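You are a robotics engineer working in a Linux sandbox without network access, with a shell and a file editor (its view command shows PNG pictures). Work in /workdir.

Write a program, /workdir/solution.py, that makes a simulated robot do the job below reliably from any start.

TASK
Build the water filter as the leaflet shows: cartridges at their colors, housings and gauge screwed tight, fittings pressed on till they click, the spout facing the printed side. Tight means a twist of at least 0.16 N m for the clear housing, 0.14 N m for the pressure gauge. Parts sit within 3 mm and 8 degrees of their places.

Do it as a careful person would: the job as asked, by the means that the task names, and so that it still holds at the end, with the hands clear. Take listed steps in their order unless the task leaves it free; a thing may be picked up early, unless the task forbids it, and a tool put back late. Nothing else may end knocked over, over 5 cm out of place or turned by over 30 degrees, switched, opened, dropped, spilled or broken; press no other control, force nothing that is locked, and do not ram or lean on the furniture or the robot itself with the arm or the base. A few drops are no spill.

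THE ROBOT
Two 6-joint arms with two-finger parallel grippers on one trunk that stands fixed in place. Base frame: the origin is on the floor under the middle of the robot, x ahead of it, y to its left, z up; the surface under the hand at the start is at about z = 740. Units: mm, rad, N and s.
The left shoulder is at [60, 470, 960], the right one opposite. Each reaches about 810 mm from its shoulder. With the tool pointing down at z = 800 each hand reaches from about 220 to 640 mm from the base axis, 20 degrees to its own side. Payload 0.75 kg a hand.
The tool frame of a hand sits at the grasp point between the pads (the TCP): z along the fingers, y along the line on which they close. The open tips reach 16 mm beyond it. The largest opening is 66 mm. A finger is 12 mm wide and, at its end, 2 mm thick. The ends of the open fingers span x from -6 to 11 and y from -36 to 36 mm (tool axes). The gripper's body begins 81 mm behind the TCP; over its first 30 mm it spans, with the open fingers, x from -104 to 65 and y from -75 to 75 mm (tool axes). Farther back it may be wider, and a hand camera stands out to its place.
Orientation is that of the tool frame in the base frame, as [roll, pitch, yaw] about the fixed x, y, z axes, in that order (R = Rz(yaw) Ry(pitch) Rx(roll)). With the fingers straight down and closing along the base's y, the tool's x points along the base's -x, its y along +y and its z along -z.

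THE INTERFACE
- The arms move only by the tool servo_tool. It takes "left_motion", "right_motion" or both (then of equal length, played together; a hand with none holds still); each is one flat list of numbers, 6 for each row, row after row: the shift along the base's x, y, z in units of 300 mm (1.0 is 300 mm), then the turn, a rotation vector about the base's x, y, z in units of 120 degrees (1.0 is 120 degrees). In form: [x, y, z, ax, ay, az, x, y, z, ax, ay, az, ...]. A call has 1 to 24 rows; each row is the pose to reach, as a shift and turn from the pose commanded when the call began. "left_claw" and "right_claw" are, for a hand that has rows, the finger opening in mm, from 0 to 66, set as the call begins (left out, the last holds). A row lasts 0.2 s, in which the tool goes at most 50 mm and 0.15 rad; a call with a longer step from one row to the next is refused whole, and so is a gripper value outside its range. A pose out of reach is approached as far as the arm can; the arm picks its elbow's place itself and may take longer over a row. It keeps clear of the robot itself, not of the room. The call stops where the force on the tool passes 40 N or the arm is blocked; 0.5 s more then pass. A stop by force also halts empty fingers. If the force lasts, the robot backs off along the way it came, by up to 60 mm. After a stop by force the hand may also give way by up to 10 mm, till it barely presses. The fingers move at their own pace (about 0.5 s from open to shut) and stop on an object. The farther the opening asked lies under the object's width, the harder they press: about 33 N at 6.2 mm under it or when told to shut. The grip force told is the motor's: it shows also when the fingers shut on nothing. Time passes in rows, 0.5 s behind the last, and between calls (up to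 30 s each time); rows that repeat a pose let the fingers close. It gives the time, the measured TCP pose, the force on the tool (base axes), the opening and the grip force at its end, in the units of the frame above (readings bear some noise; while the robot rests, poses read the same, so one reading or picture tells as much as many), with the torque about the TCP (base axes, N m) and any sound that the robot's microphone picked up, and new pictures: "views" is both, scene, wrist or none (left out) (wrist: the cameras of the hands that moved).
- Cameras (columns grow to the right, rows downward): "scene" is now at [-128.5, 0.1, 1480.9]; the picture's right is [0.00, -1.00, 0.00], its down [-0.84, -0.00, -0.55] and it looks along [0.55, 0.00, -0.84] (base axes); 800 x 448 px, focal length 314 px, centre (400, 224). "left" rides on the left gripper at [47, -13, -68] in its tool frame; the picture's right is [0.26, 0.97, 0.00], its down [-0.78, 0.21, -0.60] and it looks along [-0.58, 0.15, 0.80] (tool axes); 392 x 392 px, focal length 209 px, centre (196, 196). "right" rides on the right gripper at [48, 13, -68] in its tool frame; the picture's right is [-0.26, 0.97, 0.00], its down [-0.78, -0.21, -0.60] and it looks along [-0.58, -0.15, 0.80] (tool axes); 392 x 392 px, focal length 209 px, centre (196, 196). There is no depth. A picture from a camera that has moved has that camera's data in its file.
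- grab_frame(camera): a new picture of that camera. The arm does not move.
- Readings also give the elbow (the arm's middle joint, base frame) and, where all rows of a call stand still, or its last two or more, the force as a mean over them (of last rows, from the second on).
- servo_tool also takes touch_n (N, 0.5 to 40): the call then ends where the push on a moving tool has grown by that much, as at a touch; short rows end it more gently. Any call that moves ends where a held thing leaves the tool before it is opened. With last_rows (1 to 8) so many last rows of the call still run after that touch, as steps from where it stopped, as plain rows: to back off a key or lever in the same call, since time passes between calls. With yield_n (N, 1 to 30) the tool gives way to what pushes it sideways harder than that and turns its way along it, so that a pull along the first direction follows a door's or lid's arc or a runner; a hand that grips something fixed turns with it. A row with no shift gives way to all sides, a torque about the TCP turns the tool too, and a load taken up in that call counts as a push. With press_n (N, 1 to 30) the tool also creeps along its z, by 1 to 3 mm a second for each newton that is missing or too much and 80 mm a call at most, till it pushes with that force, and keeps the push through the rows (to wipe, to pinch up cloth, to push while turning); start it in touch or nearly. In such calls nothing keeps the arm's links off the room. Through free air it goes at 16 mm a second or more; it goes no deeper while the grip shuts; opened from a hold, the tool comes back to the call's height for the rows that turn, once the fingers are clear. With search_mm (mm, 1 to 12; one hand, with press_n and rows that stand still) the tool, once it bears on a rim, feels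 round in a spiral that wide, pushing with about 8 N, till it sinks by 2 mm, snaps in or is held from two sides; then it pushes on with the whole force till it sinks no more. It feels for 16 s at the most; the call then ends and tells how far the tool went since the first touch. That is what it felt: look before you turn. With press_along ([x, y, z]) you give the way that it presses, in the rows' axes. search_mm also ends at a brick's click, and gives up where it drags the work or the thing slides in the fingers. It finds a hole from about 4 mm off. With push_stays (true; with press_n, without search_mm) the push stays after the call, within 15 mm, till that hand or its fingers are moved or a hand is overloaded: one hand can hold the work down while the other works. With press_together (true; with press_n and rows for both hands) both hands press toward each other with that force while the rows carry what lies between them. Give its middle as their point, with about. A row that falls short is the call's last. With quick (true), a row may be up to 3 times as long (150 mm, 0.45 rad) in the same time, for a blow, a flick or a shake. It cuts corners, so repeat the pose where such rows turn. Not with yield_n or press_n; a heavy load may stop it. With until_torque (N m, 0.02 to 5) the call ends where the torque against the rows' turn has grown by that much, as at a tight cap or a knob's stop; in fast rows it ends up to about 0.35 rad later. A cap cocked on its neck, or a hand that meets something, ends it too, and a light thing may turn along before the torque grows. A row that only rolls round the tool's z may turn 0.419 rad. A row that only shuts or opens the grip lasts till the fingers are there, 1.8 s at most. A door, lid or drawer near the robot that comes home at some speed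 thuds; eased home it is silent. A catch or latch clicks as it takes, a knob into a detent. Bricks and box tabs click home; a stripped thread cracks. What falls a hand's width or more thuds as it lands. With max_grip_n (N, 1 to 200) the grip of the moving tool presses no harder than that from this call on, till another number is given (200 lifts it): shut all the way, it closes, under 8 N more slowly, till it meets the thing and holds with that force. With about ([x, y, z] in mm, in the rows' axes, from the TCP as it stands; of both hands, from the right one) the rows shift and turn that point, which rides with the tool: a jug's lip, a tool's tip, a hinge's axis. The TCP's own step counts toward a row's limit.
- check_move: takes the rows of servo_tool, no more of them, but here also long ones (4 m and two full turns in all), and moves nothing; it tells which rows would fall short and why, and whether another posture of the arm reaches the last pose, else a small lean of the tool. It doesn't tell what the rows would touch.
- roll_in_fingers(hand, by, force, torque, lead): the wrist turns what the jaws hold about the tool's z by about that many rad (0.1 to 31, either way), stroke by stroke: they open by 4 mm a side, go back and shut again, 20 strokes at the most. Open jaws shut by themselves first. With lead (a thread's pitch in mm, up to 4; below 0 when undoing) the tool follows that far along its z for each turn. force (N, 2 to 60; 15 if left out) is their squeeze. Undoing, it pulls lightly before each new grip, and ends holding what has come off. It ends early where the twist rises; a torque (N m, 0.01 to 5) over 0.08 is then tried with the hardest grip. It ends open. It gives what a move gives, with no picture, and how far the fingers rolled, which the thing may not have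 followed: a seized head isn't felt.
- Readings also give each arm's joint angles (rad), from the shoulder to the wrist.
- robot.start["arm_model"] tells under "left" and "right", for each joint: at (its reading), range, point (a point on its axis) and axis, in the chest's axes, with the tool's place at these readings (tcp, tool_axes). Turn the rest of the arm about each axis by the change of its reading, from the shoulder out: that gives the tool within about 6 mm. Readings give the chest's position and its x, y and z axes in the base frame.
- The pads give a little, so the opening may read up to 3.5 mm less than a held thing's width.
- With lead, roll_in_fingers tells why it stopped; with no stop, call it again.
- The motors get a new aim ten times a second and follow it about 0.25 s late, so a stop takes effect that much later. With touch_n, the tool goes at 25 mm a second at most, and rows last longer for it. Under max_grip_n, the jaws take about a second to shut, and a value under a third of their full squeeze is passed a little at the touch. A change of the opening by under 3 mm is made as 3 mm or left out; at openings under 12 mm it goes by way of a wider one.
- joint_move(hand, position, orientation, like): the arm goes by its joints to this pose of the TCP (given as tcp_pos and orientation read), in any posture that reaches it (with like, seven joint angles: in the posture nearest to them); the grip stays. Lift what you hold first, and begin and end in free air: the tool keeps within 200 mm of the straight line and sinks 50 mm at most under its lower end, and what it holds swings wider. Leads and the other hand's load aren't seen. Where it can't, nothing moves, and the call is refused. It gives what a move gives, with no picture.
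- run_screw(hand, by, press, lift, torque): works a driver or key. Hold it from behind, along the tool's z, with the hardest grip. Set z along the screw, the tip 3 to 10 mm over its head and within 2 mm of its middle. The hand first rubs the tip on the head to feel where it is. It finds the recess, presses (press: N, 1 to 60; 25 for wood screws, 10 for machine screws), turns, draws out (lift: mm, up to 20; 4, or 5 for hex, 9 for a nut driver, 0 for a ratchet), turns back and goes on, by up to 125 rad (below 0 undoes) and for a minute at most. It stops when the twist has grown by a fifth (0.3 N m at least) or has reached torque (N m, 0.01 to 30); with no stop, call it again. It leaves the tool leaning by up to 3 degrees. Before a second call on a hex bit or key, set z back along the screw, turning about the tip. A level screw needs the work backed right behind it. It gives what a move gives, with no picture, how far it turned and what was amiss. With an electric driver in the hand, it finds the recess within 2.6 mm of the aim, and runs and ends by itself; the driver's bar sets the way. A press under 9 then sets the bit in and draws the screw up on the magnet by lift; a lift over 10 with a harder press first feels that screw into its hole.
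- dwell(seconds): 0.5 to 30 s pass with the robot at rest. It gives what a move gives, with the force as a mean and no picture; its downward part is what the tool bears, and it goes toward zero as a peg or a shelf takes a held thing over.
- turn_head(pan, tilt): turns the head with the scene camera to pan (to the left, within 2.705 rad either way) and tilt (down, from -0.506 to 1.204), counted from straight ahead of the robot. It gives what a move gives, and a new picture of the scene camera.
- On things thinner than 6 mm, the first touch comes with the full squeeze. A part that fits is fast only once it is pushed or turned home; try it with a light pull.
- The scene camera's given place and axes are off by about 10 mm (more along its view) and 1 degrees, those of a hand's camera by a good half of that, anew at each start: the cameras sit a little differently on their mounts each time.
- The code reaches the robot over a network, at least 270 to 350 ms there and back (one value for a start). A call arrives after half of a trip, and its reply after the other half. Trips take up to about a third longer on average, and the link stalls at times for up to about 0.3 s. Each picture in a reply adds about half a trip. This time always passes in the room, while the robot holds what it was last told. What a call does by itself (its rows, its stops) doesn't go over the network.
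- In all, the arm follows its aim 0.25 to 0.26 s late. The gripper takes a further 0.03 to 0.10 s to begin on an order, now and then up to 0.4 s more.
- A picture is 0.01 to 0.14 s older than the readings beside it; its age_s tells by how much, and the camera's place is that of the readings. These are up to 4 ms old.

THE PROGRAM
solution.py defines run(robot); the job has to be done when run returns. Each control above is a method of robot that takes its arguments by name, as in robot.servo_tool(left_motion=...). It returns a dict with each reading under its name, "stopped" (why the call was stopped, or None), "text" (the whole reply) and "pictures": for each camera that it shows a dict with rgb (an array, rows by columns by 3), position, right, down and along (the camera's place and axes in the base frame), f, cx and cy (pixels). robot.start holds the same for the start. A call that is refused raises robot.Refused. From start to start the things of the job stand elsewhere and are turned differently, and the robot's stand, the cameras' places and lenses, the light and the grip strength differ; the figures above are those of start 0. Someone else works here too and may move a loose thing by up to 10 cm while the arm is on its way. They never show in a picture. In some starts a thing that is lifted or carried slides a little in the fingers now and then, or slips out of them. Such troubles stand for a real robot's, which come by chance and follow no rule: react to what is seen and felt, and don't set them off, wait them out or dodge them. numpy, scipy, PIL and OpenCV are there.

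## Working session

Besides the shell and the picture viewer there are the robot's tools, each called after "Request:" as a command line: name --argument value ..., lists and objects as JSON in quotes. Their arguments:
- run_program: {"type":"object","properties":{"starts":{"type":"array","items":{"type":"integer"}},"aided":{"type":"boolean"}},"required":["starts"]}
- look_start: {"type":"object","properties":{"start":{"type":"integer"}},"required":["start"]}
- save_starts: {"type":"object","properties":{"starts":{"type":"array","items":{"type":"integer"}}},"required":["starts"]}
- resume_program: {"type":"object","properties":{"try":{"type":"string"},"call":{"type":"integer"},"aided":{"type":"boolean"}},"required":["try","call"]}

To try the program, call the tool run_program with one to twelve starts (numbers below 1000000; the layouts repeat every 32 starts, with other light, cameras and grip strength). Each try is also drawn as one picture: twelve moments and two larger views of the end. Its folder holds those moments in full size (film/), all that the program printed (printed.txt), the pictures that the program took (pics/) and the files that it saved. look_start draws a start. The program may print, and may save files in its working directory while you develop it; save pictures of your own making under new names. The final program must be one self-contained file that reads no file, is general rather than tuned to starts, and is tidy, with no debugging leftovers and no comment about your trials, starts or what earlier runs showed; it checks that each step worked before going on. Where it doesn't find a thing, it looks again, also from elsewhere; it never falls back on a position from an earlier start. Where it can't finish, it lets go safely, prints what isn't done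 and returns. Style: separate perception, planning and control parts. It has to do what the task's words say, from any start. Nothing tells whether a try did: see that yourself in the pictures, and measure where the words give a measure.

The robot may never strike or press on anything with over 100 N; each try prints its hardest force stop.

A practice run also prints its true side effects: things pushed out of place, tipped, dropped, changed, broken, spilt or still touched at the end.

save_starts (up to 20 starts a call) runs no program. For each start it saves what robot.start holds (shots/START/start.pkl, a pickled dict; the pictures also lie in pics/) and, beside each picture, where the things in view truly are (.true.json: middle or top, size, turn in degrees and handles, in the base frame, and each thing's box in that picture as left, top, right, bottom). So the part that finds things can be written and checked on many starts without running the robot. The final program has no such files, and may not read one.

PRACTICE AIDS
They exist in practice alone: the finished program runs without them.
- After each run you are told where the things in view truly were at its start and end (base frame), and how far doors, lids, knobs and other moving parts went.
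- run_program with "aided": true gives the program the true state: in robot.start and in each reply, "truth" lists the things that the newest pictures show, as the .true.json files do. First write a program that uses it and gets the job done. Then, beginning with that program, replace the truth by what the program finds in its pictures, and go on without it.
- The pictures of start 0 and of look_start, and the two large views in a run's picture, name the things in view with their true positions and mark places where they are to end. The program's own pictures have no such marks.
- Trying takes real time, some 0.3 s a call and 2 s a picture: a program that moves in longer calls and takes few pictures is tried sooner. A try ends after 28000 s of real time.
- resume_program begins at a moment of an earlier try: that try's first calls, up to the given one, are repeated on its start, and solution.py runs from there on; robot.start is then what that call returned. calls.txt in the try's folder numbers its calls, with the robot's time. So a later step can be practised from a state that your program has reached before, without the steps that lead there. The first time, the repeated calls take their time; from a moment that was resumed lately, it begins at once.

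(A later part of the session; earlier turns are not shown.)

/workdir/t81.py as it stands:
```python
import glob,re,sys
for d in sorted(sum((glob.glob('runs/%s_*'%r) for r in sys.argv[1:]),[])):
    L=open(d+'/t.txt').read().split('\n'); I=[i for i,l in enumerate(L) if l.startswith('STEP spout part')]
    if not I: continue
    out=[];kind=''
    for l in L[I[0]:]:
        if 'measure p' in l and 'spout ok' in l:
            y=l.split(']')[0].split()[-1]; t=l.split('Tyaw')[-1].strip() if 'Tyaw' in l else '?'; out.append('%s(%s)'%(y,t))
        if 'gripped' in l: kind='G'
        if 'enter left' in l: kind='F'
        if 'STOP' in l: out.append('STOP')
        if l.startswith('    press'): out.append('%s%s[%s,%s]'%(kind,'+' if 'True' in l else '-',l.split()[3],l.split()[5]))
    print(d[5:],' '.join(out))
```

```bash
cd /workdir && cat src/50_job.py
```

```text
# ============================================================================================= job

PARKED = {hand: solve_arm(rot_z(side * 50 * DEG) @ pose(280, 0, 130) @ rot_y(np.pi)) for hand, side in zip(HANDS, (1, -1))}
SCREW_TORQUE = 0.36
# How deep a part has to be on before it is let go (mm), and how hard it is pushed to get there (N).
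ENGAGEMENT = {SEAL: (5, 4), CAP: (2, 4), GAUGE: (4.5, 8), HOUSING: (98, 6), **{kind: (10, 6) for kind in CARTRIDGES}}
SCREW_GRIPS = {GAUGE: (PLATE_TOP + 37, 52.0), HOUSING: (PLATE_TOP + 125, MAX_OPENING)}


@dataclass
class Load:
    """A part in a hand, with its pose in the tool frame."""
    arm: Arm
    thing: Thing
    grasp: Grasp
    held: np.ndarray

    @property
    def pose(self):
        return self.arm.tool @ self.held

    @property
    def mouth(self):
        return self.held[:3, 3]

    def tool_for(self, part_pose):
        return part_pose @ inverse(self.held)

    def is_held(self):
        return -0.25 * self.grasp.width - 2 < self.arm.width - self.grasp.width < 4 and self.arm.width > 2.5


class Job:
    """Surveys the table, brings the base within reach and works through the leaflet, checking each step."""

    def __init__(self, robot):
        self.link = Link(robot)
        self.world = World(robot.start)
        self.planner = Planner(self.world)
        self.arms = {hand: Arm(self.link, hand, self.world.calibration) for hand in HANDS}
        self.places = leaflet_steps()

    def run(self):
        if self.persist(self.survey, 3):
            self.persist(self.position_base, 5)
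            for place in self.places:
                self.link.clicked = False
                if not self.persist(lambda: self.advance(place), 10) and place.part is None:
                    break
        self.recover()
        left = [str(place) for place in self.places if not place.done]
        print('Not done, or not surely: ' + ', '.join(left) if left else 'The filter is built.')

    def persist(self, step, mishaps):
        """Repeats a step until it tells that its aim is reached; False if that fails too often."""
        self.planner.restlessness = 0.0
        for _ in range(mishaps + 14):
            try:
                if step():
                    return True
            except TROUBLES as mishap:
                print('Mishap:', mishap)
                self.planner.restlessness += 0.5
                self.recover()
                mishaps -= 1
                if not mishaps:
                    break
        return False

    def recover(self):
        """Lets go, draws both hands back and parks them."""
        for arm in self.arms.values():
            try:
                if not self.is_parked(arm):
                    arm.relax()
                    arm.open(min(arm.width + 12, MAX_OPENING))
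                    arm.line(backed(arm.tool, 30))
            except TROUBLES as mishap:
                print('Could not draw back:', mishap)
            try:
                self.park(arm)
            except TROUBLES as mishap:
                print('Could not park:', mishap)

    # ---- getting about and looking

    def travel(self, arm, goal, opening=None, load=None):
        """Moves over everything to a posture, empty (setting the opening) or with a load."""
        if load is None:
            way = self.planner.route(arm.hand, arm.q, goal, self.planner.relief(), max(opening or 0, arm.width))
        else:
            way = self.planner.route(arm.hand, arm.q, goal, self.planner.relief(load.thing), arm.width,
                                     carry(load.held, load.thing.kind.skin))
        if way is None:
            raise Mishap('there is no free way')
        arm.follow(way, claw=opening)

    @staticmethod
    def is_parked(arm):
        return np.abs(arm.q - PARKED[arm.hand]).max() < 0.1

    def park(self, arm):
        if not self.is_parked(arm):
            self.travel(arm, PARKED[arm.hand])
            arm.resync()

    def use(self, hand):
        """The arm of this hand, once the other is out of its way."""
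        self.park(self.arms[HANDS[hand == HANDS[0]]])
        return self.arms[hand]

    def look(self, arm):
        return self.world.view(arm.photograph(), arm.hand)

    def look_from(self, hand, q):
        self.travel(self.use(hand), q, MAX_OPENING)
        return self.look(self.arms[hand])

    def views_of(self, point, distance, slant=0.0, count=1):
        """Pictures of a point from different sides; each is taken when it is asked for."""
        return (self.look_from(*outlook) for outlook in self.planner.outlooks(point, distance, slant, count))

    def look_at_base(self, arm):
        view = self.look(arm)
        if not self.world.find_base(view):
            raise Mishap('the base is not where it was')
        return view

    def overview(self):
        for arm in self.arms.values():
            self.park(arm)
        view = self.world.view(self.link.overview(), 'scene')
        self.world.find_base(view)
        self.world.review(view)
        return view

    def survey(self):
        """Finds furniture, base and parts, and calibrates both arms by looking at the base."""
        world = self.world
        for arm in self.arms.values():
            self.park(arm)
        overview = self.link.overview()
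        world.find_furniture(world.view(overview, 'scene'))
        if not world.find_base(world.view(overview, 'scene')):
            raise Mishap('the base is not in sight')
        world.review(world.view(overview, 'scene'))
        readings = {hand: [] for hand in HANDS}
        for hand in HANDS:
            for q in self.planner.calibration_postures(hand, self.planner.relief(), 6):
                self.travel(self.use(hand), q, MAX_OPENING)
                readings[hand].append(self.arms[hand].photograph())
        if min(world.calibrate(overview, readings).values()) < 4:
            raise Mishap('too few good views of the base')
        for thing in world.loose():
            thing.pose = None
        world.find_furniture(world.view(overview, 'scene'))
        world.review(world.view(overview, 'scene'))
        for hand in HANDS:
            for reading in readings[hand]:
                world.inspect(world.view(reading, hand))
        return True

    def take_stock(self):
        """Checks where all loose parts are. While one is missing, the hands' cameras search the table, then the base."""
        world, overview = self.world, self.overview()
        self.confirm(overview)
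        for side, (x, y) in product((1, -1), ((620, 380), (620, 110), (330, 110), (330, 380))):
            for view in self.views_of(np.array([x, side * y, TABLE_Z]), 320) if world.missing() else []:
                world.inspect(view)
                world.discover(view, (x, side * y), 260)
                self.confirm()
        for x in (-100, 0, 100):
            if world.missing() and world.tumbled:
                point = carry(world.base.pose, (x, 0, BOSS_TOP))
                views = list(filter(world.find_base, self.views_of(point, 250, 25 * DEG, 2)))
                for thing in world.missing() if len(views) > 1 else []:
                    world.identify(views, thing, point)
        if world.missing():
            world.refuted.clear()
            world.tumbled = True

    def confirm(self, overview=None):
        """Looks closely at each part that has only been guessed; for a wrong guess the overview may offer another."""
        world = self.world
        for _ in range(3 + len(world.doubtful())):
            for thing in world.doubtful()[:1]:
                if not self.examine(thing):
                    world.disprove(thing)
                    if overview:
                        world.discover(overview, *WORK_AREA)
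        for thing in world.doubtful():
            thing.pose = None

    def examine(self, thing):
        """Looks down on a part, from two sides if it may lie askew; tells whether it is there.

        The gauge is looked at aslant, as its dial hides its body from straight above.
        """
        world, point = self.world, carry(thing.pose, thing.kind.middle)
        slant = 25 * DEG if thing.kind is GAUGE else 15 * DEG * world.tumbled
        views = list(self.views_of(point, 260, slant, 1 + world.tumbled))
        if len(views) > 1:
            return world.identify(views, thing, point)
        if not views or not world.refine(views[0], thing, UNCONFIRMED):
            return False
        world.inspect(views[0])
        return True

    # ---- picking and putting

    def plan(self, things, place, clearing):
        """The part that is easiest to move, and its move."""
        postures = {hand: arm.q for hand, arm in self.arms.items()}
        moves = [(thing, self.planner.transfer(thing, place, postures, clearing)) for thing in things]
        return min([item for item in moves if item[1] is not None], key=lambda item: item[1].cost, default=(None, None))

    def scout(self, thing, move):
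        """Looks at a part from near where the hand is to take it; failing that, from above."""
        world = self.world
        lookout = self.planner.lookout(move.hand, thing.pose @ move.turn @ move.grasp.tool, thing)
        if lookout is not None:
            view = self.look_from(move.hand, lookout)
            if world.refine(view, thing, thing.doubt) or world.refine(view, thing, 60):
                return world.inspect(view)
        if not self.examine(thing):
            thing.pose = None
            raise Mishap(f'the {thing.kind.name} is not where it was')

    def close_on(self, arm, T, grasp):
        """Goes in from hovering and grips; gives the pose aimed at, which is higher if the fingertips touch down early."""
        arm.settle(raised(backed(T, HOVER), 4), PAD, 1.0, 4)
        arm.line(raised(T, 4), 6)
        left = arm.glide(T, PAD)
        if left > 4:
            raise Mishap('the fingers met something')
        T = raised(T, left + 2) if left > 0.6 else T
        arm.settle(T, PAD, 0.9, 3)
        arm.grip(grasp.force)
        return T

    def pick(self, thing, move):
        """Takes a part. The last look from hovering can be a poor one; after several mishaps, the scouting has to do."""
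        arm, grasp, before = self.use(move.hand), move.grasp, thing.pose
        self.travel(arm, arm.posture(raised(backed(before @ move.turn @ grasp.tool, HOVER), 4)), grasp.opening)
        there = self.world.refine(self.look(arm), thing, 5) or self.planner.restlessness >= 1
        if not there or (np.abs(between(before, thing.pose)) > np.repeat((12, 0.25), 3)).any():
            thing.doubt = UNCONFIRMED
            raise Mishap(f'the {thing.kind.name} is not where it was')
        T = self.close_on(arm, thing.pose @ move.turn @ grasp.tool, grasp)
        off = between(arm.tool @ pose(*PAD), T @ pose(*PAD)) * (1, 0, 1, 0, 1, not thing.kind.round)
        load = Load(arm, thing, grasp, pose(*PAD) @ twist(off) @ pose(*-PAD) @ inverse(grasp.tool))
        if not load.is_held():
            thing.doubt = UNCONFIRMED
            raise Mishap(f'the fingers missed the {thing.kind.name}')
        return load

    @staticmethod
    def draw_out(load):
        """Draws a part out from under the edge of the robot's platform, so that it can be lifted."""
        way = CLEAR_OF_PLATFORM - carry(load.pose, load.thing.kind.vertices)[:, 0].min()
        if way > 0:
            load.arm.line(pose(way, 0, 3) @ load.arm.tool, 5)

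    def check_load(self, load, view):
        """Makes sure that the part is still held, and measures how it sits in the fingers if the view shows that."""
        if not load.is_held():
            raise Mishap(f'the {load.thing.kind.name} slipped away')
        load.thing.pose = load.pose
        fit = self.world.measure_held(view, load.thing, load.arm.tool @ pose(*PAD))
        if fit is not None:
            load.thing.pose, load.held = fit.pose, inverse(load.arm.tool) @ fit.pose

    def put_down(self, load, target, rest):
        arm, thing = load.arm, load.thing
        self.travel(arm, arm.posture(raised(load.tool_for(target), 20)), load=load)
        self.check_load(load, self.look(arm))
        T = load.tool_for(target)
        arm.line(raised(T, 6), 5)
        arm.settle(raised(T, 6), PAD, 1.2, 4)
        arm.glide(raised(T, -2), PAD, 2.5, 3)
        spot = load.pose @ inverse(thing.kind.rests[rest])
        thing.pose, thing.rest, thing.doubt = on_table(*spot[:2, 3], heading(spot)) @ thing.kind.rests[rest], rest, 5.0
        self.let_go(arm, load.grasp.opening)

    @staticmethod
    def let_go(arm, opening):
        arm.relax()
        arm.open(opening)
        arm.line(backed(arm.tool, HOVER), 8)

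    def shift(self, things, place, clearing=None, depth=2):
        """Moves one of the parts one step toward its place, or else something that keeps the hands from them."""
        thing, move = self.plan(things, place, clearing)
        if move is not None:
            self.scout(thing, move)
            thing, move = self.plan([thing], place, clearing)
        if move is None:
            for thing in things if depth else []:
                obstacle, base = self.planner.obstacle(thing), clearing.base if clearing else self.world.base.pose
                if obstacle is not None:
                    area = [(drum(170, 0, 1, 'mask'), thing.spot)] + (clearing.pieces if clearing else built(base, self.places))
                    return self.shift([obstacle], self.place_of(obstacle), Clearing(area, base), depth - 1)
            for thing in things:
                thing.doubt = UNCONFIRMED
            raise Mishap(f'no hand can take the {place.kind.name}')
        load = self.pick(thing, move)
        try:
            self.draw_out(load)
            if move.rest is None:
                self.insert(load, place, inverse(self.world.base.pose @ place.mount(place.release)) @ move.target)
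            else:
                self.put_down(load, move.target, move.rest)
        except TROUBLES:
            if thing.mount is None:
                self.get_rid_of(load)
            raise

    def get_rid_of(self, load):
        """After a mishap, puts down what the hand still holds; a part that is not put down has to be looked for."""
        arm, thing = load.arm, load.thing
        for _ in range(3):
            refuge = load.is_held() and self.planner.refuge(arm.hand, arm.q, thing, load.held, load.grasp.opening)
            try:
                if refuge:
                    return self.put_down(load, *refuge)
            except TROUBLES as mishap:
                print('Mishap:', mishap)
                self.planner.restlessness += 0.5
        thing.pose, self.world.tumbled = None, True

    # ---- the base

    def position_base(self):
        """Drags the base to where the hands can work on it and makes room around it; tells whether all stands well."""
        self.take_stock()
        drags = ((way, blockers, self.planner.base_grasp(way, blockers)) for way, blockers in self.planner.base_drags(self.places))
        way, blockers, hold = next((drag for drag in drags if drag[2] is not None), ([self.world.base.pose], [], None))
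        blockers += self.planner.hemmed_in(way[-1], self.places)
        if blockers:
            area = [(BASE.solids[0], T) for T in way] + built(way[-1], self.places)
            self.shift(blockers[:1], self.place_of(blockers[0]), Clearing(area, way[-1]))
        elif hold is not None:
            self.drag(way, *hold)
        return hold is None and not blockers

    def place_of(self, thing):
        return next(place for place in self.places if place.kind is thing.kind and place.part is None)

    def drag(self, way, hand, grasp):
        world, arm = self.world, self.use(hand)
        self.travel(arm, arm.posture(raised(backed(world.base.pose @ grasp.tool, HOVER), 4)), MAX_OPENING)
        self.look_at_base(arm)
        if length(between(way[0], world.base.pose)[:2]) > 10:
            raise Mishap('the base is not where it was')
        self.close_on(arm, world.base.pose @ grasp.tool, grasp)
        held = inverse(arm.tool) @ world.base.pose
        if abs(arm.width - grasp.width) > 5:
            raise Mishap('the fingers missed the base')
        try:
            arm.haul([blend(A, B, share) @ inverse(held) for A, B in zip(way, way[1:]) for share in (0.5, 1)])
        finally:
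            world.move_base(8, 5, arm.tool @ held)
        self.let_go(arm, MAX_OPENING)

    # ---- building

    def advance(self, place):
        """Does the next thing that the place needs; tells whether it is done."""
        place.fixed |= place.fixing == 'press' and self.link.clicked
        if place.part is None:
            self.fetch(place)
        elif not place.seen:
            self.verify(place)
        elif place.kind is SPOUT and abs(place.turn_left) > 3 * DEG:
            self.true_up(place)
        elif place.fixing == 'press':
            self.press_with_fingertips(place)
        else:
            self.screw(place)
        return place.done

    def fetch(self, place):
        """Moves a part toward its place; one that is caught askew comes first."""
        self.take_stock()
        things = self.world.loose(place.kind)
        if not things:
            raise Mishap(f'no {place.kind.name} is in sight')
        self.shift([thing for thing in things if thing.rest is None] or things, place)

    def opening_of(self, place, view=None):
        """The pose of a part that just meets its place; a cartridge that it goes over is measured first."""
        T = self.world.base.pose @ place.mount(place.entry)
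        if place.kind in (CAP, HOUSING):
            under = next(other for other in self.places if other.xy == place.xy and other.kind in CARTRIDGES)
            T[:2, 3] = self.world.centre_of(view if place.kind is CAP else None, under)[:2]
        return T

    def insert(self, load, place, turn):
        """Brings the part onto its port or post, presses a fitting on, and lets go.

        A housing that does not go on is taken to be upside down, which hardly shows.
        """
        arm = load.arm
        self.travel(arm, arm.posture(raised(load.tool_for(self.opening_of(place) @ turn), 15)), load=load)
        for offset in ((0, 0), (0, 0), (0, 0), (1.3, 0), (0, 1.3), (-1.3, 0), (0, -1.3)):
            T = pose(*offset) @ load.tool_for(self.opening_of(place, self.look_with(load)) @ turn)
            if arm.posture(T)[4] < LEAST_WRIST_BEND:
                raise Mishap(f'the {place.kind.name} has turned too far in the fingers')
            if length(arm.error(T, load.mouth)[:2]) > 12:
                self.travel(arm, arm.posture(raised(T, 15)), load=load)
            elif self.engage(load, place, turn, T):
                break
        else:
            if place.kind is HOUSING:
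                load.held, self.world.tumbled = HOUSING.flipped(load.held), True
            raise Mishap(f'the {place} does not go on')
        for _ in range(3):
            twisted = between(load.pose, self.world.base.pose @ place.seat)[5]
            if place.kind is ELBOW and abs(twisted) > 2.5 * DEG and not self.link.clicked:
                self.swivel(arm, load.held, twisted)
                self.look_with(load, engaged=True)
        place.part, load.thing.mount = load.thing, place.seat
        self.world.move_base(0, 0)
        if place.fixing == 'press' and place.kind is not SPOUT:
            self.press(arm, load.mouth, 32)
        self.let_go(arm, load.grasp.opening)

    @staticmethod
    def swivel(arm, held, turn):
        """Turns a part that stands loose on its port; `held` is its pose in the tool frame."""
        way = arm.tool @ held @ rot_z(turn * np.linspace(0.2, 1, 5)) @ inverse(held)
        if abs(turn) > 6 * DEG:
            arm.follow([arm.posture(T) for T in way])
        arm.settle(way[-1], held[:3, 3], 0.4, 5)

    def true_up(self, place):
        """Grips the spout, which stands loose on its port, and turns it to face the right way."""
        world, found = self.world, self.planner.swivelling(place)
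        if found is None:
            raise Mishap(f'no hand reaches the {place}')
        arm, grasp, mount, turn = self.use(found[0]), *found[1:]
        self.travel(arm, arm.posture(raised(backed(world.base.pose @ mount @ grasp.tool, HOVER), 4)), grasp.opening)
        self.look_at_base(arm)
        place.seen = False
        self.close_on(arm, world.base.pose @ mount @ grasp.tool, grasp)
        self.swivel(arm, inverse(grasp.tool), turn)
        self.let_go(arm, grasp.opening)

    def engage(self, load, place, turn, T):
        """Lowers the part, which meets its place with the tool at T. If it does not go on, lifts it and gives False."""
        arm, (depth, push) = load.arm, ENGAGEMENT.get(place.kind, (6, 9))
        arm.line(raised(T, 12), 5)
        arm.settle(raised(T, 12), load.mouth, 1.5, 3)
        if arm.enter(T, load.mouth, 4, push) < 2:
            if place.release < place.entry - 4:
                T = load.tool_for(self.world.base.pose @ place.mount(place.release) @ turn)
                arm.glide(T, load.mouth, 5 if place.kind is HOUSING else 3, push)
            if self.link.clicked:
                return True
            self.look_with(load, engaged=True)
            if load.pose[2, 3] < TABLE_Z + place.entry - depth:
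                return True
        arm.line(raised(arm.tool, max(0, place.entry + TABLE_Z + 15 - load.pose[2, 3])), 6)
        return False

    def look_with(self, load, engaged=False):
        """Measures the base, and the part in the hand. With the part engaged, the camera may be too near to find the base."""
        load.thing.pose = load.pose
        view = self.look(load.arm)
        if not self.world.find_base(view) and not engaged:
            raise Mishap('the base is not where it was')
        self.check_load(load, view)
        return view

    def verify(self, place):
        """Makes sure by sight that the part sits on its place. If it is seen askew or elsewhere, it is loose again."""
        world, thing, views = self.world, place.part, []
        at_hand = [self.look(arm) for arm in self.arms.values() if not self.is_parked(arm) and place.kind is not SPOUT]
        point = carry(world.base.pose @ place.seat, thing.kind.middle)
        for view in filter(world.find_base, chain(at_hand, self.views_of(point, 200, 35 * DEG, 2))):
            place.seen = world.sits(view, place)
            if place.seen:
                return
            views.append(view)
        if len(views) > 1 and not place.fixed:
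            thing.pose, thing.mount, world.tumbled = None, None, True
            if not world.caught(views[-2:], place):
                self.take_stock()
            if thing.pose is not None:
                place.part = None
        if place.part is not None:
            world.seat(place)
        raise Mishap(f'the {place} does not sit well')

    def press(self, arm, point, most_read=np.inf):
        """Pushes down ever harder until it clicks, or the hand slides. The hand is kept from turning, and the part with it."""
        q, start, steering = arm.q, arm.tool, np.zeros(6)
        for force in range(6, 40, 3):
            error = arm.error(start, point)
            if self.link.clicked or length(error[:3]) > 8 or length(arm.read('ft_force')) > most_read:
                break
            steering += 0.6 * np.linalg.solve(jacobian(q, point), np.r_[0, 0, 0, error[3:]])
            try:
                arm.send([arm.strain(q, (0, 0, -force), point) + steering] * 2)
            except Overload:
                break

    def press_with_fingertips(self, place):
        thing, (tools, opening) = place.part, pushes_of(place.kind)
        found = self.planner.best_way(thing.pose @ tools[:, None], opening, self.planner.relief(thing), lean_weight=3.0)
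        if found is None:
            raise Mishap(f'no hand reaches the {place}')
        arm, tool = self.use(found[0]), tools[found[1]]
        self.travel(arm, arm.posture(raised(backed(thing.pose @ tool, HOVER), 8)), opening)
        self.look_at_base(arm)
        T = thing.pose @ tool
        arm.settle(raised(backed(T, HOVER), 8), FINGERTIP, 1.0, 4)
        arm.line(raised(T, 8), 6)
        arm.settle(raised(T, 8), FINGERTIP, 1.0, 4)
        place.seen = False
        arm.open(0.6 * opening)
        arm.enter(T, FINGERTIP, 6, 4)
        self.press(arm, FINGERTIP)
        arm.relax()
        arm.open(opening)
        arm.line(raised(arm.tool, 4))
        arm.line(backed(arm.tool, HOVER), 8)
        if not self.link.clicked:
            raise Mishap(f'the {place} does not click')

    def screw(self, place):
        """Turns the part on, stroke by stroke, until it is tight."""
        world, thing = self.world, place.part
        height, opening = SCREW_GRIPS[thing.kind]
        found = self.planner.screwing(carry(world.base.pose, (*place.xy, height)), opening, self.planner.relief(thing))
        if found is None:
            raise Mishap(f'no hand can turn the {place}')
        arm, first, last = self.use(found[0]), *found[1:]

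        def stance(z, roll):
            return np.r_[arm.posture(pose(*carry(world.base.pose, (*place.xy, z))) @ rot_y(np.pi))[:5], roll]

        def bear_down(force):
            arm.send([arm.strain(stance(arm.tool[2, 3] - TABLE_Z, arm.q[5]), (0, 0, -force), TCP)])

        self.travel(arm, stance(height + HOVER, first), opening)
        self.look_at_base(arm)
        T = world.calibration.tool(arm.hand, stance(height, first))
        arm.settle(raised(T, HOVER), TCP, 1.0, 4)
        place.seen = False
        arm.line(T, 6)
        for _ in range(int(5.5 * 2 * np.pi / (last - first)) + 2):
            arm.settle(T, TCP)
            arm.grip(20)
            if abs(arm.width - 2 * thing.kind.radius) > 5:
                raise Mishap(f'the fingers missed the {place}')
            while arm.q[5] < last - 0.1:
                bear_down(3)
                if not arm.roll(min(60 * DEG, last - arm.q[5]), 0.15, until_torque=0.15):
                    bear_down(8)
                    place.fixed = self.tighten(arm)
                    if place.fixed:
                        arm.open(opening)
                        arm.line(raised(T @ rot_z(arm.q[5] - first), HOVER), 8)
                        return
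            arm.relax()
            arm.open(opening)
            arm.roll(first - arm.command[5], 0.39)
        raise Mishap(f'the {place} does not get tight')

    @staticmethod
    def tighten(arm):
        """Raises the twist well over what counts as tight; False if the part just turns on."""
        start = arm.q[5]
        arm.grip(200)
        while arm.twisting() < SCREW_TORQUE and arm.q[5] < min(start + 20 * DEG, JOINT_HIGH[5] - 4 * DEG):
            arm.roll((SCREW_TORQUE - arm.twisting()) / STIFFNESS[5] + 0.4 * DEG, 0.02)
        return arm.twisting() > 0.75 * SCREW_TORQUE


def run(robot):
    Job(robot).run()
```

```bash
cd /workdir && sed -n 93,125p runs/047_start73/t.txt; grep '!!' runs/047_*/t.txt; python3 t81.py 047
```

```text
  pick inlet elbow right cost 0.5 grasp 6 w 21.2 lean 10>10 to [438.5   9.7] rest None [304 p45 848s]
    refine p46 inlet elbow r5 ok share 0.99 n79 [ 383.7 -560.3] rest 0 est-true [-5.3 -2.9 -0.1] tilt 0/0 Tyaw 112
    glide left 0.4 [ 2.   0.1 -0.4 -0.  -0.3  0.1] F 1.2 [309 p46 853s]
    gripped w 19.6 err [-1.6  0.3  0.4 -0.1  0.1  0.3] q [-11.  26. 117. -11.  45. -28.] [311 p46 856s]
    base p47 share 0.98 n189 moved [ 0.2  0.4 -0. ] est-true [-2.5  3.6] 0.6
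    held p47 inlet elbow share 1.00 n41 [ 0.5 -0.1  0.1 -0.1  0.1 -0.1] est-true [-1.2  8.4 -0.5] tilt 1/0 Tyaw 9
    enter left -3.6 [ 0.2 -0.8  7.6  0.3 -0.2 -0.2] F -0.7 q [ 50.  59.  44.   3.  69. 137.] [331 p47 884s]
    glide left -0.1 [ 0.1 -0.6  0.1  0.3 -0.4  0.1] F 0.8 [333 p47 887s]
    base p48 share 1.00 n117 moved [ 0.  -0.   0.1] est-true [-2.4  3.6] 0.7
    held p48 inlet elbow share 0.73 n24 [  9.5  -0.    1.7  -0.1 -22.4   0.1] est-true [-1.4  5.1 -0.5] tilt 4/23 Tyaw 9
      heard snap
    press True dz -1.8 F 10.8 ft [10.7, 11.7, 17.3] [336 p48 895s]
STEP inlet elbow part   [339 p48 900s]
    base p49 share 1.00 n211 moved [ 0.2  0.2 -0. ] est-true [-2.7  3.8] 0.7
    measure p49 inlet elbow ok share 0.79 n64 [ 0.1  0.1  0.3 -0.1 -0.3  7. ] est-true [-1.2  8.3  0.2] tilt 0/0 Tyaw 8
    sits True [340 p49 901s]
STEP red port cap    [340 p49 901s]
    base p50 share 0.99 n197 moved [-0.4 -0.3 -0. ] est-true [-2.4  3.4] 0.6
    refine p51 red port cap r2 ok share 1.00 n48 [ 463.2 -314.5] rest 0 est-true [ 1.9 -0.3  0.5] tilt 0/0
    refine p51 clear housing r2 ok share 0.86 n215 [ 574.3 -307.1] rest 1 est-true [3.  0.1 0.8] tilt 90/90
  pick red port cap right cost 4.1 grasp 19 w 20.04826894736544 lean 0>0 to [ 340. -105.] rest 0 [346 p51 915s]
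    refine p52 red port cap r5 ok share 1.00 n51 [ 463.  -314.5] rest 0 est-true [ 1.7 -0.3  0.5] tilt 0/0
    glide left 0.0 [-0.2 -0.6 -0.  -0.  -0.2  0. ] F -0.8 [352 p52 920s]
    gripped w 18.5 err [-1.7 -1.   0.2 -0.3  0.2  0. ] q [ 22.  35. 100.  -3.  44.   7.] [353 p52 922s]
    held p53 red port cap share 0.95 n41 [ 0.6 -0.1 -0.2  0.  -0.2  0. ] est-true [ 0.4 -0.7 -0.1] tilt 0/0
    glide left 2.4 [-0.7 -1.3 -2.4 -0.3  0.2 -0.1] F 4.8 [360 p53 933s]
STEP red port cap    [363 p53 937s]
    base p54 share 0.98 n196 moved [-0.1  0.  -0. ] est-true [-2.4  3.4] 0.6
    refine p55 red port cap r5 ok share 0.98 n43 [ 340.9 -103.9] rest 0 est-true [ 0.6 -0.7  0.5] tilt 0/0
  pick red port cap left cost 1.5 grasp 21 w 20.04826894736544 lean 20>20 to [434.6 133.6] rest None [370 p55 950s]
    refine p56 red port cap r5 ok share 0.98 n50 [ 341.1 -104.1] rest 0 est-true [ 0.8 -0.9  0.5] tilt 0/0
    glide left 0.3 [ 0.2  0.5 -0.3 -0.2 -0.1  0. ] F -1.4 [375 p56 955s]
    gripped w 18.9 err [ 0.2  0.9 -0.  -0.2 -0.1  0.4] q [-64.  61.  48.   2.  51.  -1.] [376 p56 956s]
runs/047_start66/t.txt:!! The filter is built. [1897 p197 3992s]
runs/047_start73/t.txt:!! Mishap: stopped in row 4 (left hand): the held thing left the tool; the commanded pose is now the measured one [107 p24 463s]
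runs/047_start73/t.txt:!! Mishap: stopped in row 7 (left hand): the held thing left the tool; the commanded pose is now the measured one [1194 p151 2432s]
runs/047_start73/t.txt:!! The filter is built. [1681 p193 3869s]
runs/047_start81/t.txt:!! Mishap: the inlet elbow is not where it was [160 p35 545s]
runs/047_start81/t.txt:!! Mishap: stopped in row 5 (left hand): the held thing left the tool; the commanded pose is now the measured one [665 p102 1354s]
runs/047_start81/t.txt:!! Mishap: stopped in row 7 (right hand): the held thing left the tool; the commanded pose is now the measured one [1421 p178 3270s]
runs/047_start81/t.txt:!! The filter is built. [1536 p192 3530s]
runs/047_start86/t.txt:!! The filter is built. [1525 p180 3627s]
runs/047_start88/t.txt:!! Mishap: stopped in row 3 (left hand): the held thing left the tool; the commanded pose is now the measured one [94 p22 387s]
runs/047_start88/t.txt:!! Mishap: the rubber seal of stage 3 does not sit well [592 p81 1180s]
runs/047_start88/t.txt:!! Mishap: the clear housing is not where it was [996 p135 1825s]
runs/047_start88/t.txt:!! The filter is built. [1648 p190 3638s]
runs/047_start89/t.txt:!! The filter is built. [1564 p174 3567s]
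runs/047_start90/t.txt:!! The filter is built. [1505 p170 3450s]
runs/047_start91/t.txt:!! Mishap: the inlet elbow is not where it was [179 p38 596s]
runs/047_start91/t.txt:!! Mishap: the inlet elbow is not where it was [193 p42 624s]
runs/047_start91/t.txt:!! Mishap: the clear housing is not where it was [1072 p150 2159s]
runs/047_start91/t.txt:!! Could not draw back: stopped in row 4 (right hand): the force on the tool passed its limit at 40 N (the readings are from after the stop); the commanded pose is now the measured one [1076 p150 2161s]
runs/047_start91/t.txt:!! Mishap: the clear housing is not where it was [1085 p154 2187s]
runs/047_start91/t.txt:!! The filter is built. [1552 p195 3593s]
runs/047_start92/t.txt:!! Mishap: the rubber seal of stage 3 does not go on [645 p79 1246s]
runs/047_start92/t.txt:!! The filter is built. [1694 p198 3711s]
runs/047_start93/t.txt:!! Mishap: stopped in row 18 (right hand): the held thing left the tool; the commanded pose is now the measured one [74 p21 353s]
runs/047_start93/t.txt:!! The filter is built. [1594 p173 3531s]
runs/047_start94/t.txt:!! Mishap: the rubber seal of stage 2 does not sit well [616 p90 1237s]
runs/047_start94/t.txt:!! Mishap: the rubber seal of stage 2 does not go on [766 p104 1437s]
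runs/047_start94/t.txt:!! The filter is built. [1771 p212 3885s]
runs/047_start95/t.txt:!! Mishap: the rubber seal of stage 2 does not sit well [545 p77 1082s]
runs/047_start95/t.txt:!! Mishap: the rubber seal of stage 2 does not sit well [607 p89 1195s]
runs/047_start95/t.txt:!! Mishap: the rubber seal has turned too far in the fingers [734 p107 1394s]
runs/047_start95/t.txt:!! The filter is built. [1674 p203 3814s]
047_start66 -0.(1) F+[-1.1,17.4] 0.7(1)
047_start73 1.3(2) F+[-1.3,19.0] 0.5(2)
047_start81 2.6(5) F+[-1.1,19.6] 4.5(5)
047_start86 7.4(6) -2.2(-2) F+[-1.6,14.5] -1.1(-1)
047_start88 2.(3) F+[-1.4,14.5] 2.6(3)
047_start89 -0.2(0) F+[-1.3,16.4] -1.6(1)
047_start90 -0.3(0) F+[-1.2,13.9] 0.6(0)
047_start91 2.1(2) F+[-1.5,26.5] 2.1(2)
047_start92 0.8(2) F+[-1.2,19.6] 2.6(3)
047_start93 2.3(2) F+[-1.4,21.1] 1.3(2)
047_start94 8.7(2) -7.9(-6) 0.5(2) F+[-1.4,14.6] 1.7(2)
047_start95 3.3(2) -2.5(-1) F+[-1.0,7.9] -1.7(-2)
```

```bash
cd /workdir && cat src/24_world.py
```

```text
UNCONFIRMED = 25.0
WORK_AREA = (500, 50), 700
SLIPS = [(pivot, sag, 0) for sag in (0, 6) for pivot in (0, 6, -6, 14, -14, 24, -24, 36, -36)]
ROLLS = [(0, 0, roll) for roll in (12, -12, 24, -24)]


class World:
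    """What is known of the table and the things on it."""

    def __init__(self, start):
        self.calibration = Calibration(start)
        self.table = Thing(TABLE)
        self.leaflet = Thing(LEAFLET)
        self.base = Thing(BASE)
        self.parts = [Thing(kind) for kind in PARTS]
        self.refuted = []
        self.tumbled = False
        self.wood = {}

    def loose(self, kind=None):
        return [thing for thing in self.parts if thing.mount is None and thing.pose is not None and kind in (None, thing.kind)]

    def missing(self, kind=None):
        return [thing for thing in self.parts if thing.pose is None and kind in (None, thing.kind)]

    def doubtful(self):
        return [thing for thing in self.loose() if thing.doubt >= UNCONFIRMED]

    def pieces(self, without=()):
        things = [self.base, self.leaflet, *self.parts]
        return [piece for thing in things if thing.pose is not None and thing not in without for piece in thing.pieces]

    def lies_on_table(self, points, margin):
        return (np.abs(carry(inverse(self.table.pose), points)[..., :2]) < TABLE.vertices.max(0)[:2] - margin).all(-1)

    def view(self, reading, camera):
        """The picture of a reading, with the camera's true pose and the table's colour in it."""
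        picture, screens = reading['pictures'][camera], [(PLATFORM, np.eye(4))]
        if camera in HANDS:
            q = joint_reading(reading, camera)
            screens += [(solid, self.calibration.tool(camera, q)) for solid in finger_solids(reading[camera + '_gripper_width'])]
            view = View(picture, lambda: self.calibration.camera(camera, q), screens)
        else:
            view = View(picture, lambda: self.calibration.scene_camera(picture), screens)
        view.ignore(view.mask(screens, 2))
        top = self.table.pieces if self.table.pose is not None else [(box((350, 700), (-450, 450), (-1, 0), 'wood'), on_table(0, 0))]
        bare = view.mask(top) & ~view.mask(screens + self.pieces(), 4)
        if bare.sum() > 15000 or camera not in self.wood:
            self.wood[camera] = np.median(view.colours[bare if bare.any() else view.cover > 0], 0)
        view.wood = self.wood[camera]
        return view

    # ---- furniture, base and calibration

    def find_furniture(self, view):
        """Finds the leaflet and the table in an overview."""
        flat = spread((40, 40, 0.1), (0.01, 0.01, 5))
        found = view.search(LEAFLET, (730, 50), 300, yaws=np.arange(-40, 41, 4) * DEG)
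        self.leaflet.pose = view.fit(LEAFLET.solids, found[0][2], flat).pose
        self.table.pose = view.fit(TABLE.solids, self.search_table(view), flat, self.leaflet.pieces + view.screens,
                                   reaches=(12, 8, 5, 3)).pose

    @staticmethod
    def search_table(view):
        """The table stands square to the robot. Its sides and its far edge are long steps in colour, with wood between."""
        xs, ys, (depth, width, _) = np.arange(300, 1121, 10), np.arange(-1000, 1001, 10), TABLE.vertices.max(0)
        grid = np.stack(np.broadcast_arrays(xs[:, None], ys, TABLE_Z), -1)
        colours, span = view.sample(view.colours, grid) * EDGE_WEIGHTS, round(width / 5)
        sides = np.r_[0, np.median(length(colours[xs < 850, 2:] - colours[xs < 850, :-2]), 0), 0]
        wood = np.cumsum(view.sample(view.likeness('wood'), grid)[xs < 850].mean(0)) / span
        k = np.argmax(np.minimum(sides[span:], sides[:-span]) + 2 * (wood[span:] - wood[:-span]))
        ends = np.median(length(colours[4:, k:k + span] - colours[:-4, k:k + span]), 1)
        return on_table(xs[2 + np.argmax(ends * (xs[2:-2] > 820))] - depth, ys[k] + width)

    def move_base(self, shift, turn, spot=None):
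        """The base may have moved by about that much (mm, degrees), maybe to a known spot."""
        self.calibration.loosen_base(shift, turn, spot)
        self.base.pose = self.calibration.base
        for thing in self.parts:
            if thing.mount is not None:
                thing.pose = self.base.pose @ thing.mount

    def observe_base(self, view, least_share, **options):
        fit = self.calibration.observe(view, BASE.solids, lambda: inverse(view.locate()) @ self.calibration.base,
                                       spread(0.3, 0.1), least_share, others=self.pieces([self.base]) + view.screens, **options)
        self.move_base(0, 0)
        return fit is not None

    def search_base(self, view, centre, radius, yaws=None):
        """The spot at which the base, with what is built on it, fits the picture best."""
        mounted = [solid.moved(thing.mount) for thing in self.parts if thing.mount is not None for solid in thing.kind.solids]
        built = Kind(BASE.name, BASE.solids + mounted, round=False)
        spots = [spot @ turn for _, _, spot in view.search(built, centre, radius, yaws=yaws)[:4]
                 for turn in [np.eye(4)] + [rot_z(np.pi)] * (yaws is None)]
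        fits = [view.fit(built.solids, spot, spread((10, 10, 3), (1, 1, 4)), view.screens) for spot in spots]
        best = max(fits, key=lambda fit: fit.share, default=None)
        return None if best is None else on_table(*best.pose[:2, 3], heading(best.pose))

    def find_base(self, view):
        """Measures the base where it is believed to be; failing that, searches the picture for it."""
        if self.base.pose is not None:
            self.move_base(1, 0.4)
            if self.observe_base(view, 0.7, tries=3):
                return True
        before = self.calibration.state.copy(), self.calibration.covariance.copy()
        spot = self.search_base(view, (450, 50) if self.base.pose is None else self.base.pose[:2, 3], 200)
        if spot is None:
            return False
        self.move_base(10, 4, spot)
        if self.observe_base(view, 0.6, tries=3):
            return True
        self.calibration.state, self.calibration.covariance = before
        self.move_base(0, 0)
        return False

    def calibrate(self, overview, readings):
        """Learns the errors of arms and cameras from an overview and each hand's pictures; tells how many were of use."""
        calibration, used = self.calibration, {}
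        for rough in (True, False):
            calibration.forget()
            self.observe_base(self.view(overview, 'scene'), 0.6)
            for hand, series in readings.items():
                view = self.view(series[0], hand)
                view.image = np.mean([self.view(reading, hand).image for reading in series], 0)
                calibration.observe(view, finger_solids(series[0][hand + '_gripper_width']),
                                    lambda: inverse(calibration.mount(hand)), spread(0.1, 0.15), 0.6,
                                    reaches=(20, 14, 10, 6, 4, 2.5), tries=12, enough=0.95)
            for hand, series in readings.items():
                used[hand] = 0
                for reading in series:
                    view = self.view(reading, hand)
                    found = view.search(BASE, self.base.pose[:2, 3], 50,
                                        yaws=heading(self.base.pose) + np.array([-5, 0, 5]) * DEG) if rough else []
                    used[hand] += self.observe_base(view, 0.78, start=found[0][2] if found else None, tries=8,
                                                    reaches=(14, 10, 6, 4, 2.5) if rough else (5, 3, 2))
        return used

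    # ---- parts

    def may_lie(self, kind, point):
        """Whether such a part may be at this point: on the table, within reach, not under the leaflet, not disproved."""
        x, y, _ = carry(inverse(self.leaflet.pose), point)
        return (self.lies_on_table(point, 5) and (x < 15 or abs(y) > 222)
                and min(length(point[:2] - shoulder[:2, 3]) for shoulder in SHOULDER.values()) < 790
                and not any(kind is other and length(point[:2] - xy) < 25 for other, xy in self.refuted))

    def discover(self, view, centre, radius):
        """Looks for the parts whose places are not known, among the pixels that nothing else explains."""
        cover = view.cover.copy()
        view.ignore(view.mask(self.pieces(), 1))
        for least in (0.62, 0.45, 0.33):
            for kind in dict.fromkeys(thing.kind for thing in self.missing()):
                for thing in self.missing(kind):
                    found = view.search(kind, centre, radius, None, self.tumbled, lambda point: self.may_lie(kind, point))
                    if not found or found[0][0] < least:
                        break
                    _, thing.rest, spot = found[0]
                    thing.pose, thing.doubt = spot @ kind.rests[thing.rest], UNCONFIRMED
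                    view.ignore(view.mask(thing.pieces, 1))
        view.restore(cover)

    def disprove(self, thing):
        """The part is not where it was believed to be."""
        if thing.doubt >= UNCONFIRMED:
            self.refuted.append((thing.kind, thing.spot[:2, 3]))
        thing.pose = None

    def exposure(self, view, thing):
        """The share of the thing that the view should show."""
        points = carry(thing.pose, thing.kind.vertices[::7] * 0.9 + 0.1 * thing.kind.vertices.mean(0))
        pieces = [(solid, view.local(T)) for solid, T in thing.pieces + view.screens + self.pieces([thing])]
        pixels = view.pixel(points)
        return np.mean(view.contains(pixels, 3) & (view.first_hits(pieces, pixels) < len(thing.pieces)))

    def review(self, view):
        """Checks in an overview that the loose parts are still in their places, and looks for those that are not."""
        gone = [thing for thing in self.loose() if thing.rest is not None and self.exposure(view, thing) > 0.8
                and view.slide(thing.kind, thing.rest, thing.spot, 4)[0] < thing.kind.least_score(thing.rest)
                and self.fit_resting(view, thing, thing.rest, thing.spot).share < thing.kind.least_share + 0.2]
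        for thing in gone:
            thing.pose = None
        self.discover(view, *WORK_AREA)

    def inspect(self, view, reach=380):
        """Measures the loose parts that a hand's camera sees well and that are not known as exactly yet."""
        for thing in self.loose():
            distance = length(view.camera[:3, 3] - thing.pose[:3, 3])
            if distance < min(reach, 120 * thing.doubt) and self.exposure(view, thing) > 0.8:
                self.refine(view, thing, thing.doubt)

    def right_end(self, view, thing, T):
        """1 if the end that faces the camera looks as it should with the part at T, -1 if like the other one, else 0."""
        kind, sight = thing.kind, carry(inverse(T), view.camera[:3, 3])
        if not (self.tumbled and kind.hollow) or abs(sight[2]) < 0.4 * length(sight):
            return 0
        angles, z = np.linspace(0, 2 * np.pi, 16, endpoint=False), kind.solids[0].vertices[:, 2].max() * (sight[2] > 0)
        points = carry(T, [(r * np.cos(a), r * np.sin(a), z) for r in kind.hollow[:2] for a in angles])
        pixels = view.pixel(points)
        pieces = [(solid, view.local(place)) for solid, place in [(kind.solids[0], T)] + self.pieces([thing]) + view.screens]
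        seen = (view.contains(pixels) & (view.first_hits(pieces, pixels) == 0)).reshape(2, -1).all(0)
        if seen.sum() < 6:
            return 0
        first, second = view.sample(view.colours, points)[:, 0].reshape(2, -1)
        return 1 if (np.mean((second - first)[seen]) > kind.hollow[2]) == (sight[2] < 0) else -1

    def fit(self, views, thing, solids, expected, covariance, **options):
        others = self.pieces([thing])
        return fit_outline([(view, others + view.screens) for view in views], solids, expected, covariance, **options)

    def fit_resting(self, view, thing, rest, spot):
        """The spot of a thing that rests on the table, by its outline."""
        resting = thing.kind.rests[rest]
        turns = len(thing.kind.yaws(resting)) > 1
        return self.fit([view], thing, [solid.moved(resting) for solid in thing.kind.look(rest)], spot,
                        spread((5, 5, 0.3), (0.3, 0.3, 12 if turns else 0.01)), tries=2)

    @staticmethod
    def convinces(thing, score, rest, fit):
        """The poorer the colours and the shorter the outline, the plainer it has to be; less will do where nothing moved."""
        kind, unmoved = thing.kind, (np.abs(between(thing.spot, fit.pose)) < np.repeat((2.5, 5 * DEG), 3)).all()
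        least = kind.least_share + np.clip(kind.least_score(rest) - score, -0.12, 0.12) + 0.02 * max(0, 20 - fit.points)
        return fit.points >= 12 and fit.share >= max(0.36, least - 0.15 * (unmoved and thing.doubt < UNCONFIRMED))

    def refine(self, view, thing, radius):
        """Finds the thing near where it is believed to be and measures it; a lying housing is tried both ways round."""
        if thing.rest is None:
            return self.measure(view, thing, spread(1.5, 3))
        kind, cover = thing.kind, view.cover.copy()
        view.ignore(view.mask([(solid, T) for solid, T in self.pieces([thing])
                               if length(carry(T, solid.vertices.mean(0))[:2] - thing.spot[:2, 3]) > 10], 1))
        score, spot = view.slide(kind, thing.rest, thing.spot, 4)
        found = [(score, thing.rest, spot)]
        if radius >= UNCONFIRMED:
            found = view.search(kind, thing.spot[:2, 3], radius, tumbled=self.tumbled)[:6]
        found = [item for item in found if item[0] > max(kind.least_score(item[1]), found[0][0] - 0.12)]
        found += [(score - 0.1, rest, spot @ rot_z(np.pi)) for score, rest, spot in found[:2] if kind is HOUSING and rest == 1]
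        view.restore(cover)
        fits = [(score, rest, self.fit_resting(view, thing, rest, spot))
                for score, rest, spot in found + [(score, thing.rest, thing.spot)]]
        fits = [(score + fit.share - 0.05 * (rest != thing.rest), rest, fit.pose) for score, rest, fit in fits
                if self.convinces(thing, score, rest, fit)]
        if not fits:
            return False
        _, rest, spot = max(fits, key=lambda item: item[0])
        if self.right_end(view, thing, spot @ kind.rests[rest]) < 0:
            rest, spot = (2, 1, 0)[rest], spot @ rot_z(np.pi)
            spot = self.fit_resting(view, thing, rest, spot).pose
        thing.pose, thing.rest = on_table(*spot[:2, 3], heading(spot)) @ kind.rests[rest], rest
        thing.doubt = length(view.camera[:3, 3] - spot[:3, 3]) / 150
        return True

    def askew(self, views, thing, point, seeds=()):
        """The best fit of a part that lies anyhow near a point or near one of the seed poses."""
        kind, dice = thing.kind, np.random.default_rng(0)
        solids, centred = kind.look(not seeds), pose(*-kind.middle)
        for view in views:
            view.discount(self.pieces([thing]))
        turns = [rot_z(yaw) @ rest for rest in kind.rests for yaw in kind.yaws(rest)[::1 + (kind.height > 50)]]
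        turns = [frame(turn[:3, :3], point) for turn in turns] + [pose(*point) @ twist(np.r_[0, 0, 0, turn])
                                                                  for turn in dice.normal(0, 1.3, (40, 3))]
        guesses = [match_in_space(views, solids, turn @ centred, kind.middle, 70) for turn in turns]
        for blur in (18, 12, 7):
            guesses = sorted(guesses, key=lambda item: -item[0])[:8]
            guesses += [match_in_space(views, solids, T @ pose(*kind.middle) @ twist(np.r_[0, 0, 0, turn]) @ centred, kind.middle, 12)
                        for _, T in guesses for turn in dice.normal(0, blur * DEG, (5, 3))]
        for view in views:
            view.restore(view.cover)
        doubt = covariance_at(centred, spread(4, (12, 12, 0.01 if kind.round else 12)))
        fits = [self.fit(views, thing, solids, T, doubt)
                for T in [T for _, T in sorted(guesses, key=lambda item: -item[0])[:10]] + list(seeds)]
        fits = [fit for fit in fits if carry(fit.pose, kind.vertices)[:, 2].min() > TABLE_Z - 3]
        return max(fits, key=lambda fit: fit.share * min(1, fit.points / 40), default=Fit(None, None, 0.0, 0))

    def identify(self, views, thing, point, seeds=()):
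        """Finds a tumbled part near a point: resting on the table if that explains all views, or else askew."""
        kind, resting = thing.kind, 0.0
        if thing.pose is not None and thing.rest is not None and self.refine(views[0], thing, UNCONFIRMED):
            resting = self.fit(views, thing, kind.look(thing.rest), thing.pose, spread(0.7, 0.7)).share
        if resting < kind.least_share + 0.25:
            fit = self.askew(views, thing, point, seeds)
            if fit.points >= 30 and fit.share > max(resting, kind.least_share) + 0.1:
                if resting == 0 or length(carry(fit.pose, kind.middle) - carry(thing.pose, kind.middle)) > 9:
                    wrong = sum(self.right_end(view, thing, fit.pose) for view in views) < 0
                    if wrong:
                        fit = self.fit(views, thing, kind.solids, kind.flipped(fit.pose), spread((2, 2, 6), (4, 4, 0.01)), tries=6)
                    thing.pose, thing.rest, thing.doubt = fit.pose, None, 3.0
                return True
        return resting >= kind.least_share - 0.1

    def measure(self, view, thing, covariance, turns=(0,)):
        """Measures a part by its outline, trying it at these turns; False if it is not about where expected."""
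        fit = max((self.fit([view], thing, thing.kind.solids, thing.pose @ rot_z(turn), covariance, tries=4) for turn in turns),
                  key=lambda fit: fit.points * (1 - 0.45 / max(fit.share, 0.01)))
        if fit.share < thing.kind.least_share or fit.points < 12:
            return False
        thing.pose = fit.pose
        if thing.mount is not None:
            thing.mount = inverse(self.base.pose) @ fit.pose
        return True

    def seat(self, place):
        """Takes the part to be on its seat."""
        place.part.pose, place.part.mount = self.base.pose @ place.seat, place.seat

    def centre_of(self, view, place):
        """The middle of a part that stands upright, with some play, on its post."""
        if view is not None:
            self.seat(place)
            self.measure(view, place.part, spread((0.6, 0.6, 0.3), (0.1, 0.1, 0.01)))
        return carry(place.part.pose, place.kind.middle)

    def sits(self, view, place):
        """Whether the view shows the part on its seat. A spout that is not pressed on yet may face any way."""
        thing, play = place.part, bool(place.fixing) and not place.fixed
        swivels = play and thing.kind is SPOUT
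        self.seat(place)
        if not self.measure(view, thing, spread((0.6, 0.6, 2), (2, 2, 0.01 if thing.kind.round else 8)),
                            np.arange(0, 360, 15 if swivels else 360) * DEG):
            return False
        error = between(place.seat, thing.mount @ rot_z(place.turn_left * swivels))
        low, high = (PLATE_TOP - place.lodge - 4, 5) if play else (-2.5, 2.5)
        return length(error[:2]) < 2.5 and low < error[2] < high and length(error[3:]) < 7.5 * DEG

    def caught(self, views, place):
        """Looks for a part that hangs too high or askew on its place, or lies beside it."""
        seeds = [self.base.pose @ place.mount(z) @ twist(np.r_[0, 0, 0, tilt, 0] * DEG)
                 for z in np.arange(place.entry + 2, place.lodge, -8) for tilt in ((0, 0), (14, 0), (-14, 0), (0, 14), (0, -14))]
        return self.identify(views, place.part, carry(self.base.pose @ place.seat, place.kind.middle), seeds)

    def measure_held(self, view, thing, pads):
        """The pose of a part in the fingers; that it slid or turned is believed only if that fits clearly better."""
        held, solids = inverse(pads) @ thing.pose, thing.kind.solids
        best = self.fit([view], thing, solids, thing.pose, covariance_at(held, spread((0.8, 0.3, 0.8), (0.5, 0.7, 1))))
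        to_beat, points = best.share + 0.1, 0.9 * best.points
        for pivot, sag, roll in SLIPS + ROLLS * (thing.kind is ELBOW):
            if to_beat > 0.97:
                break
            fit = self.fit([view], thing, solids, raised(pads, -sag) @ rot_y(pivot * DEG) @ held @ rot_z(roll * DEG),
                           covariance_at(held, spread((2, 0.3, 2.5), (0.7, 4, 2))), reaches=(12, 8, 5, 3, 2.5))
            if fit.share > to_beat and fit.points > points:
                best, to_beat, points = fit, fit.share + 0.02, 0.9 * fit.points
        return best if best.share >= thing.kind.least_share and best.points >= 12 else None
```

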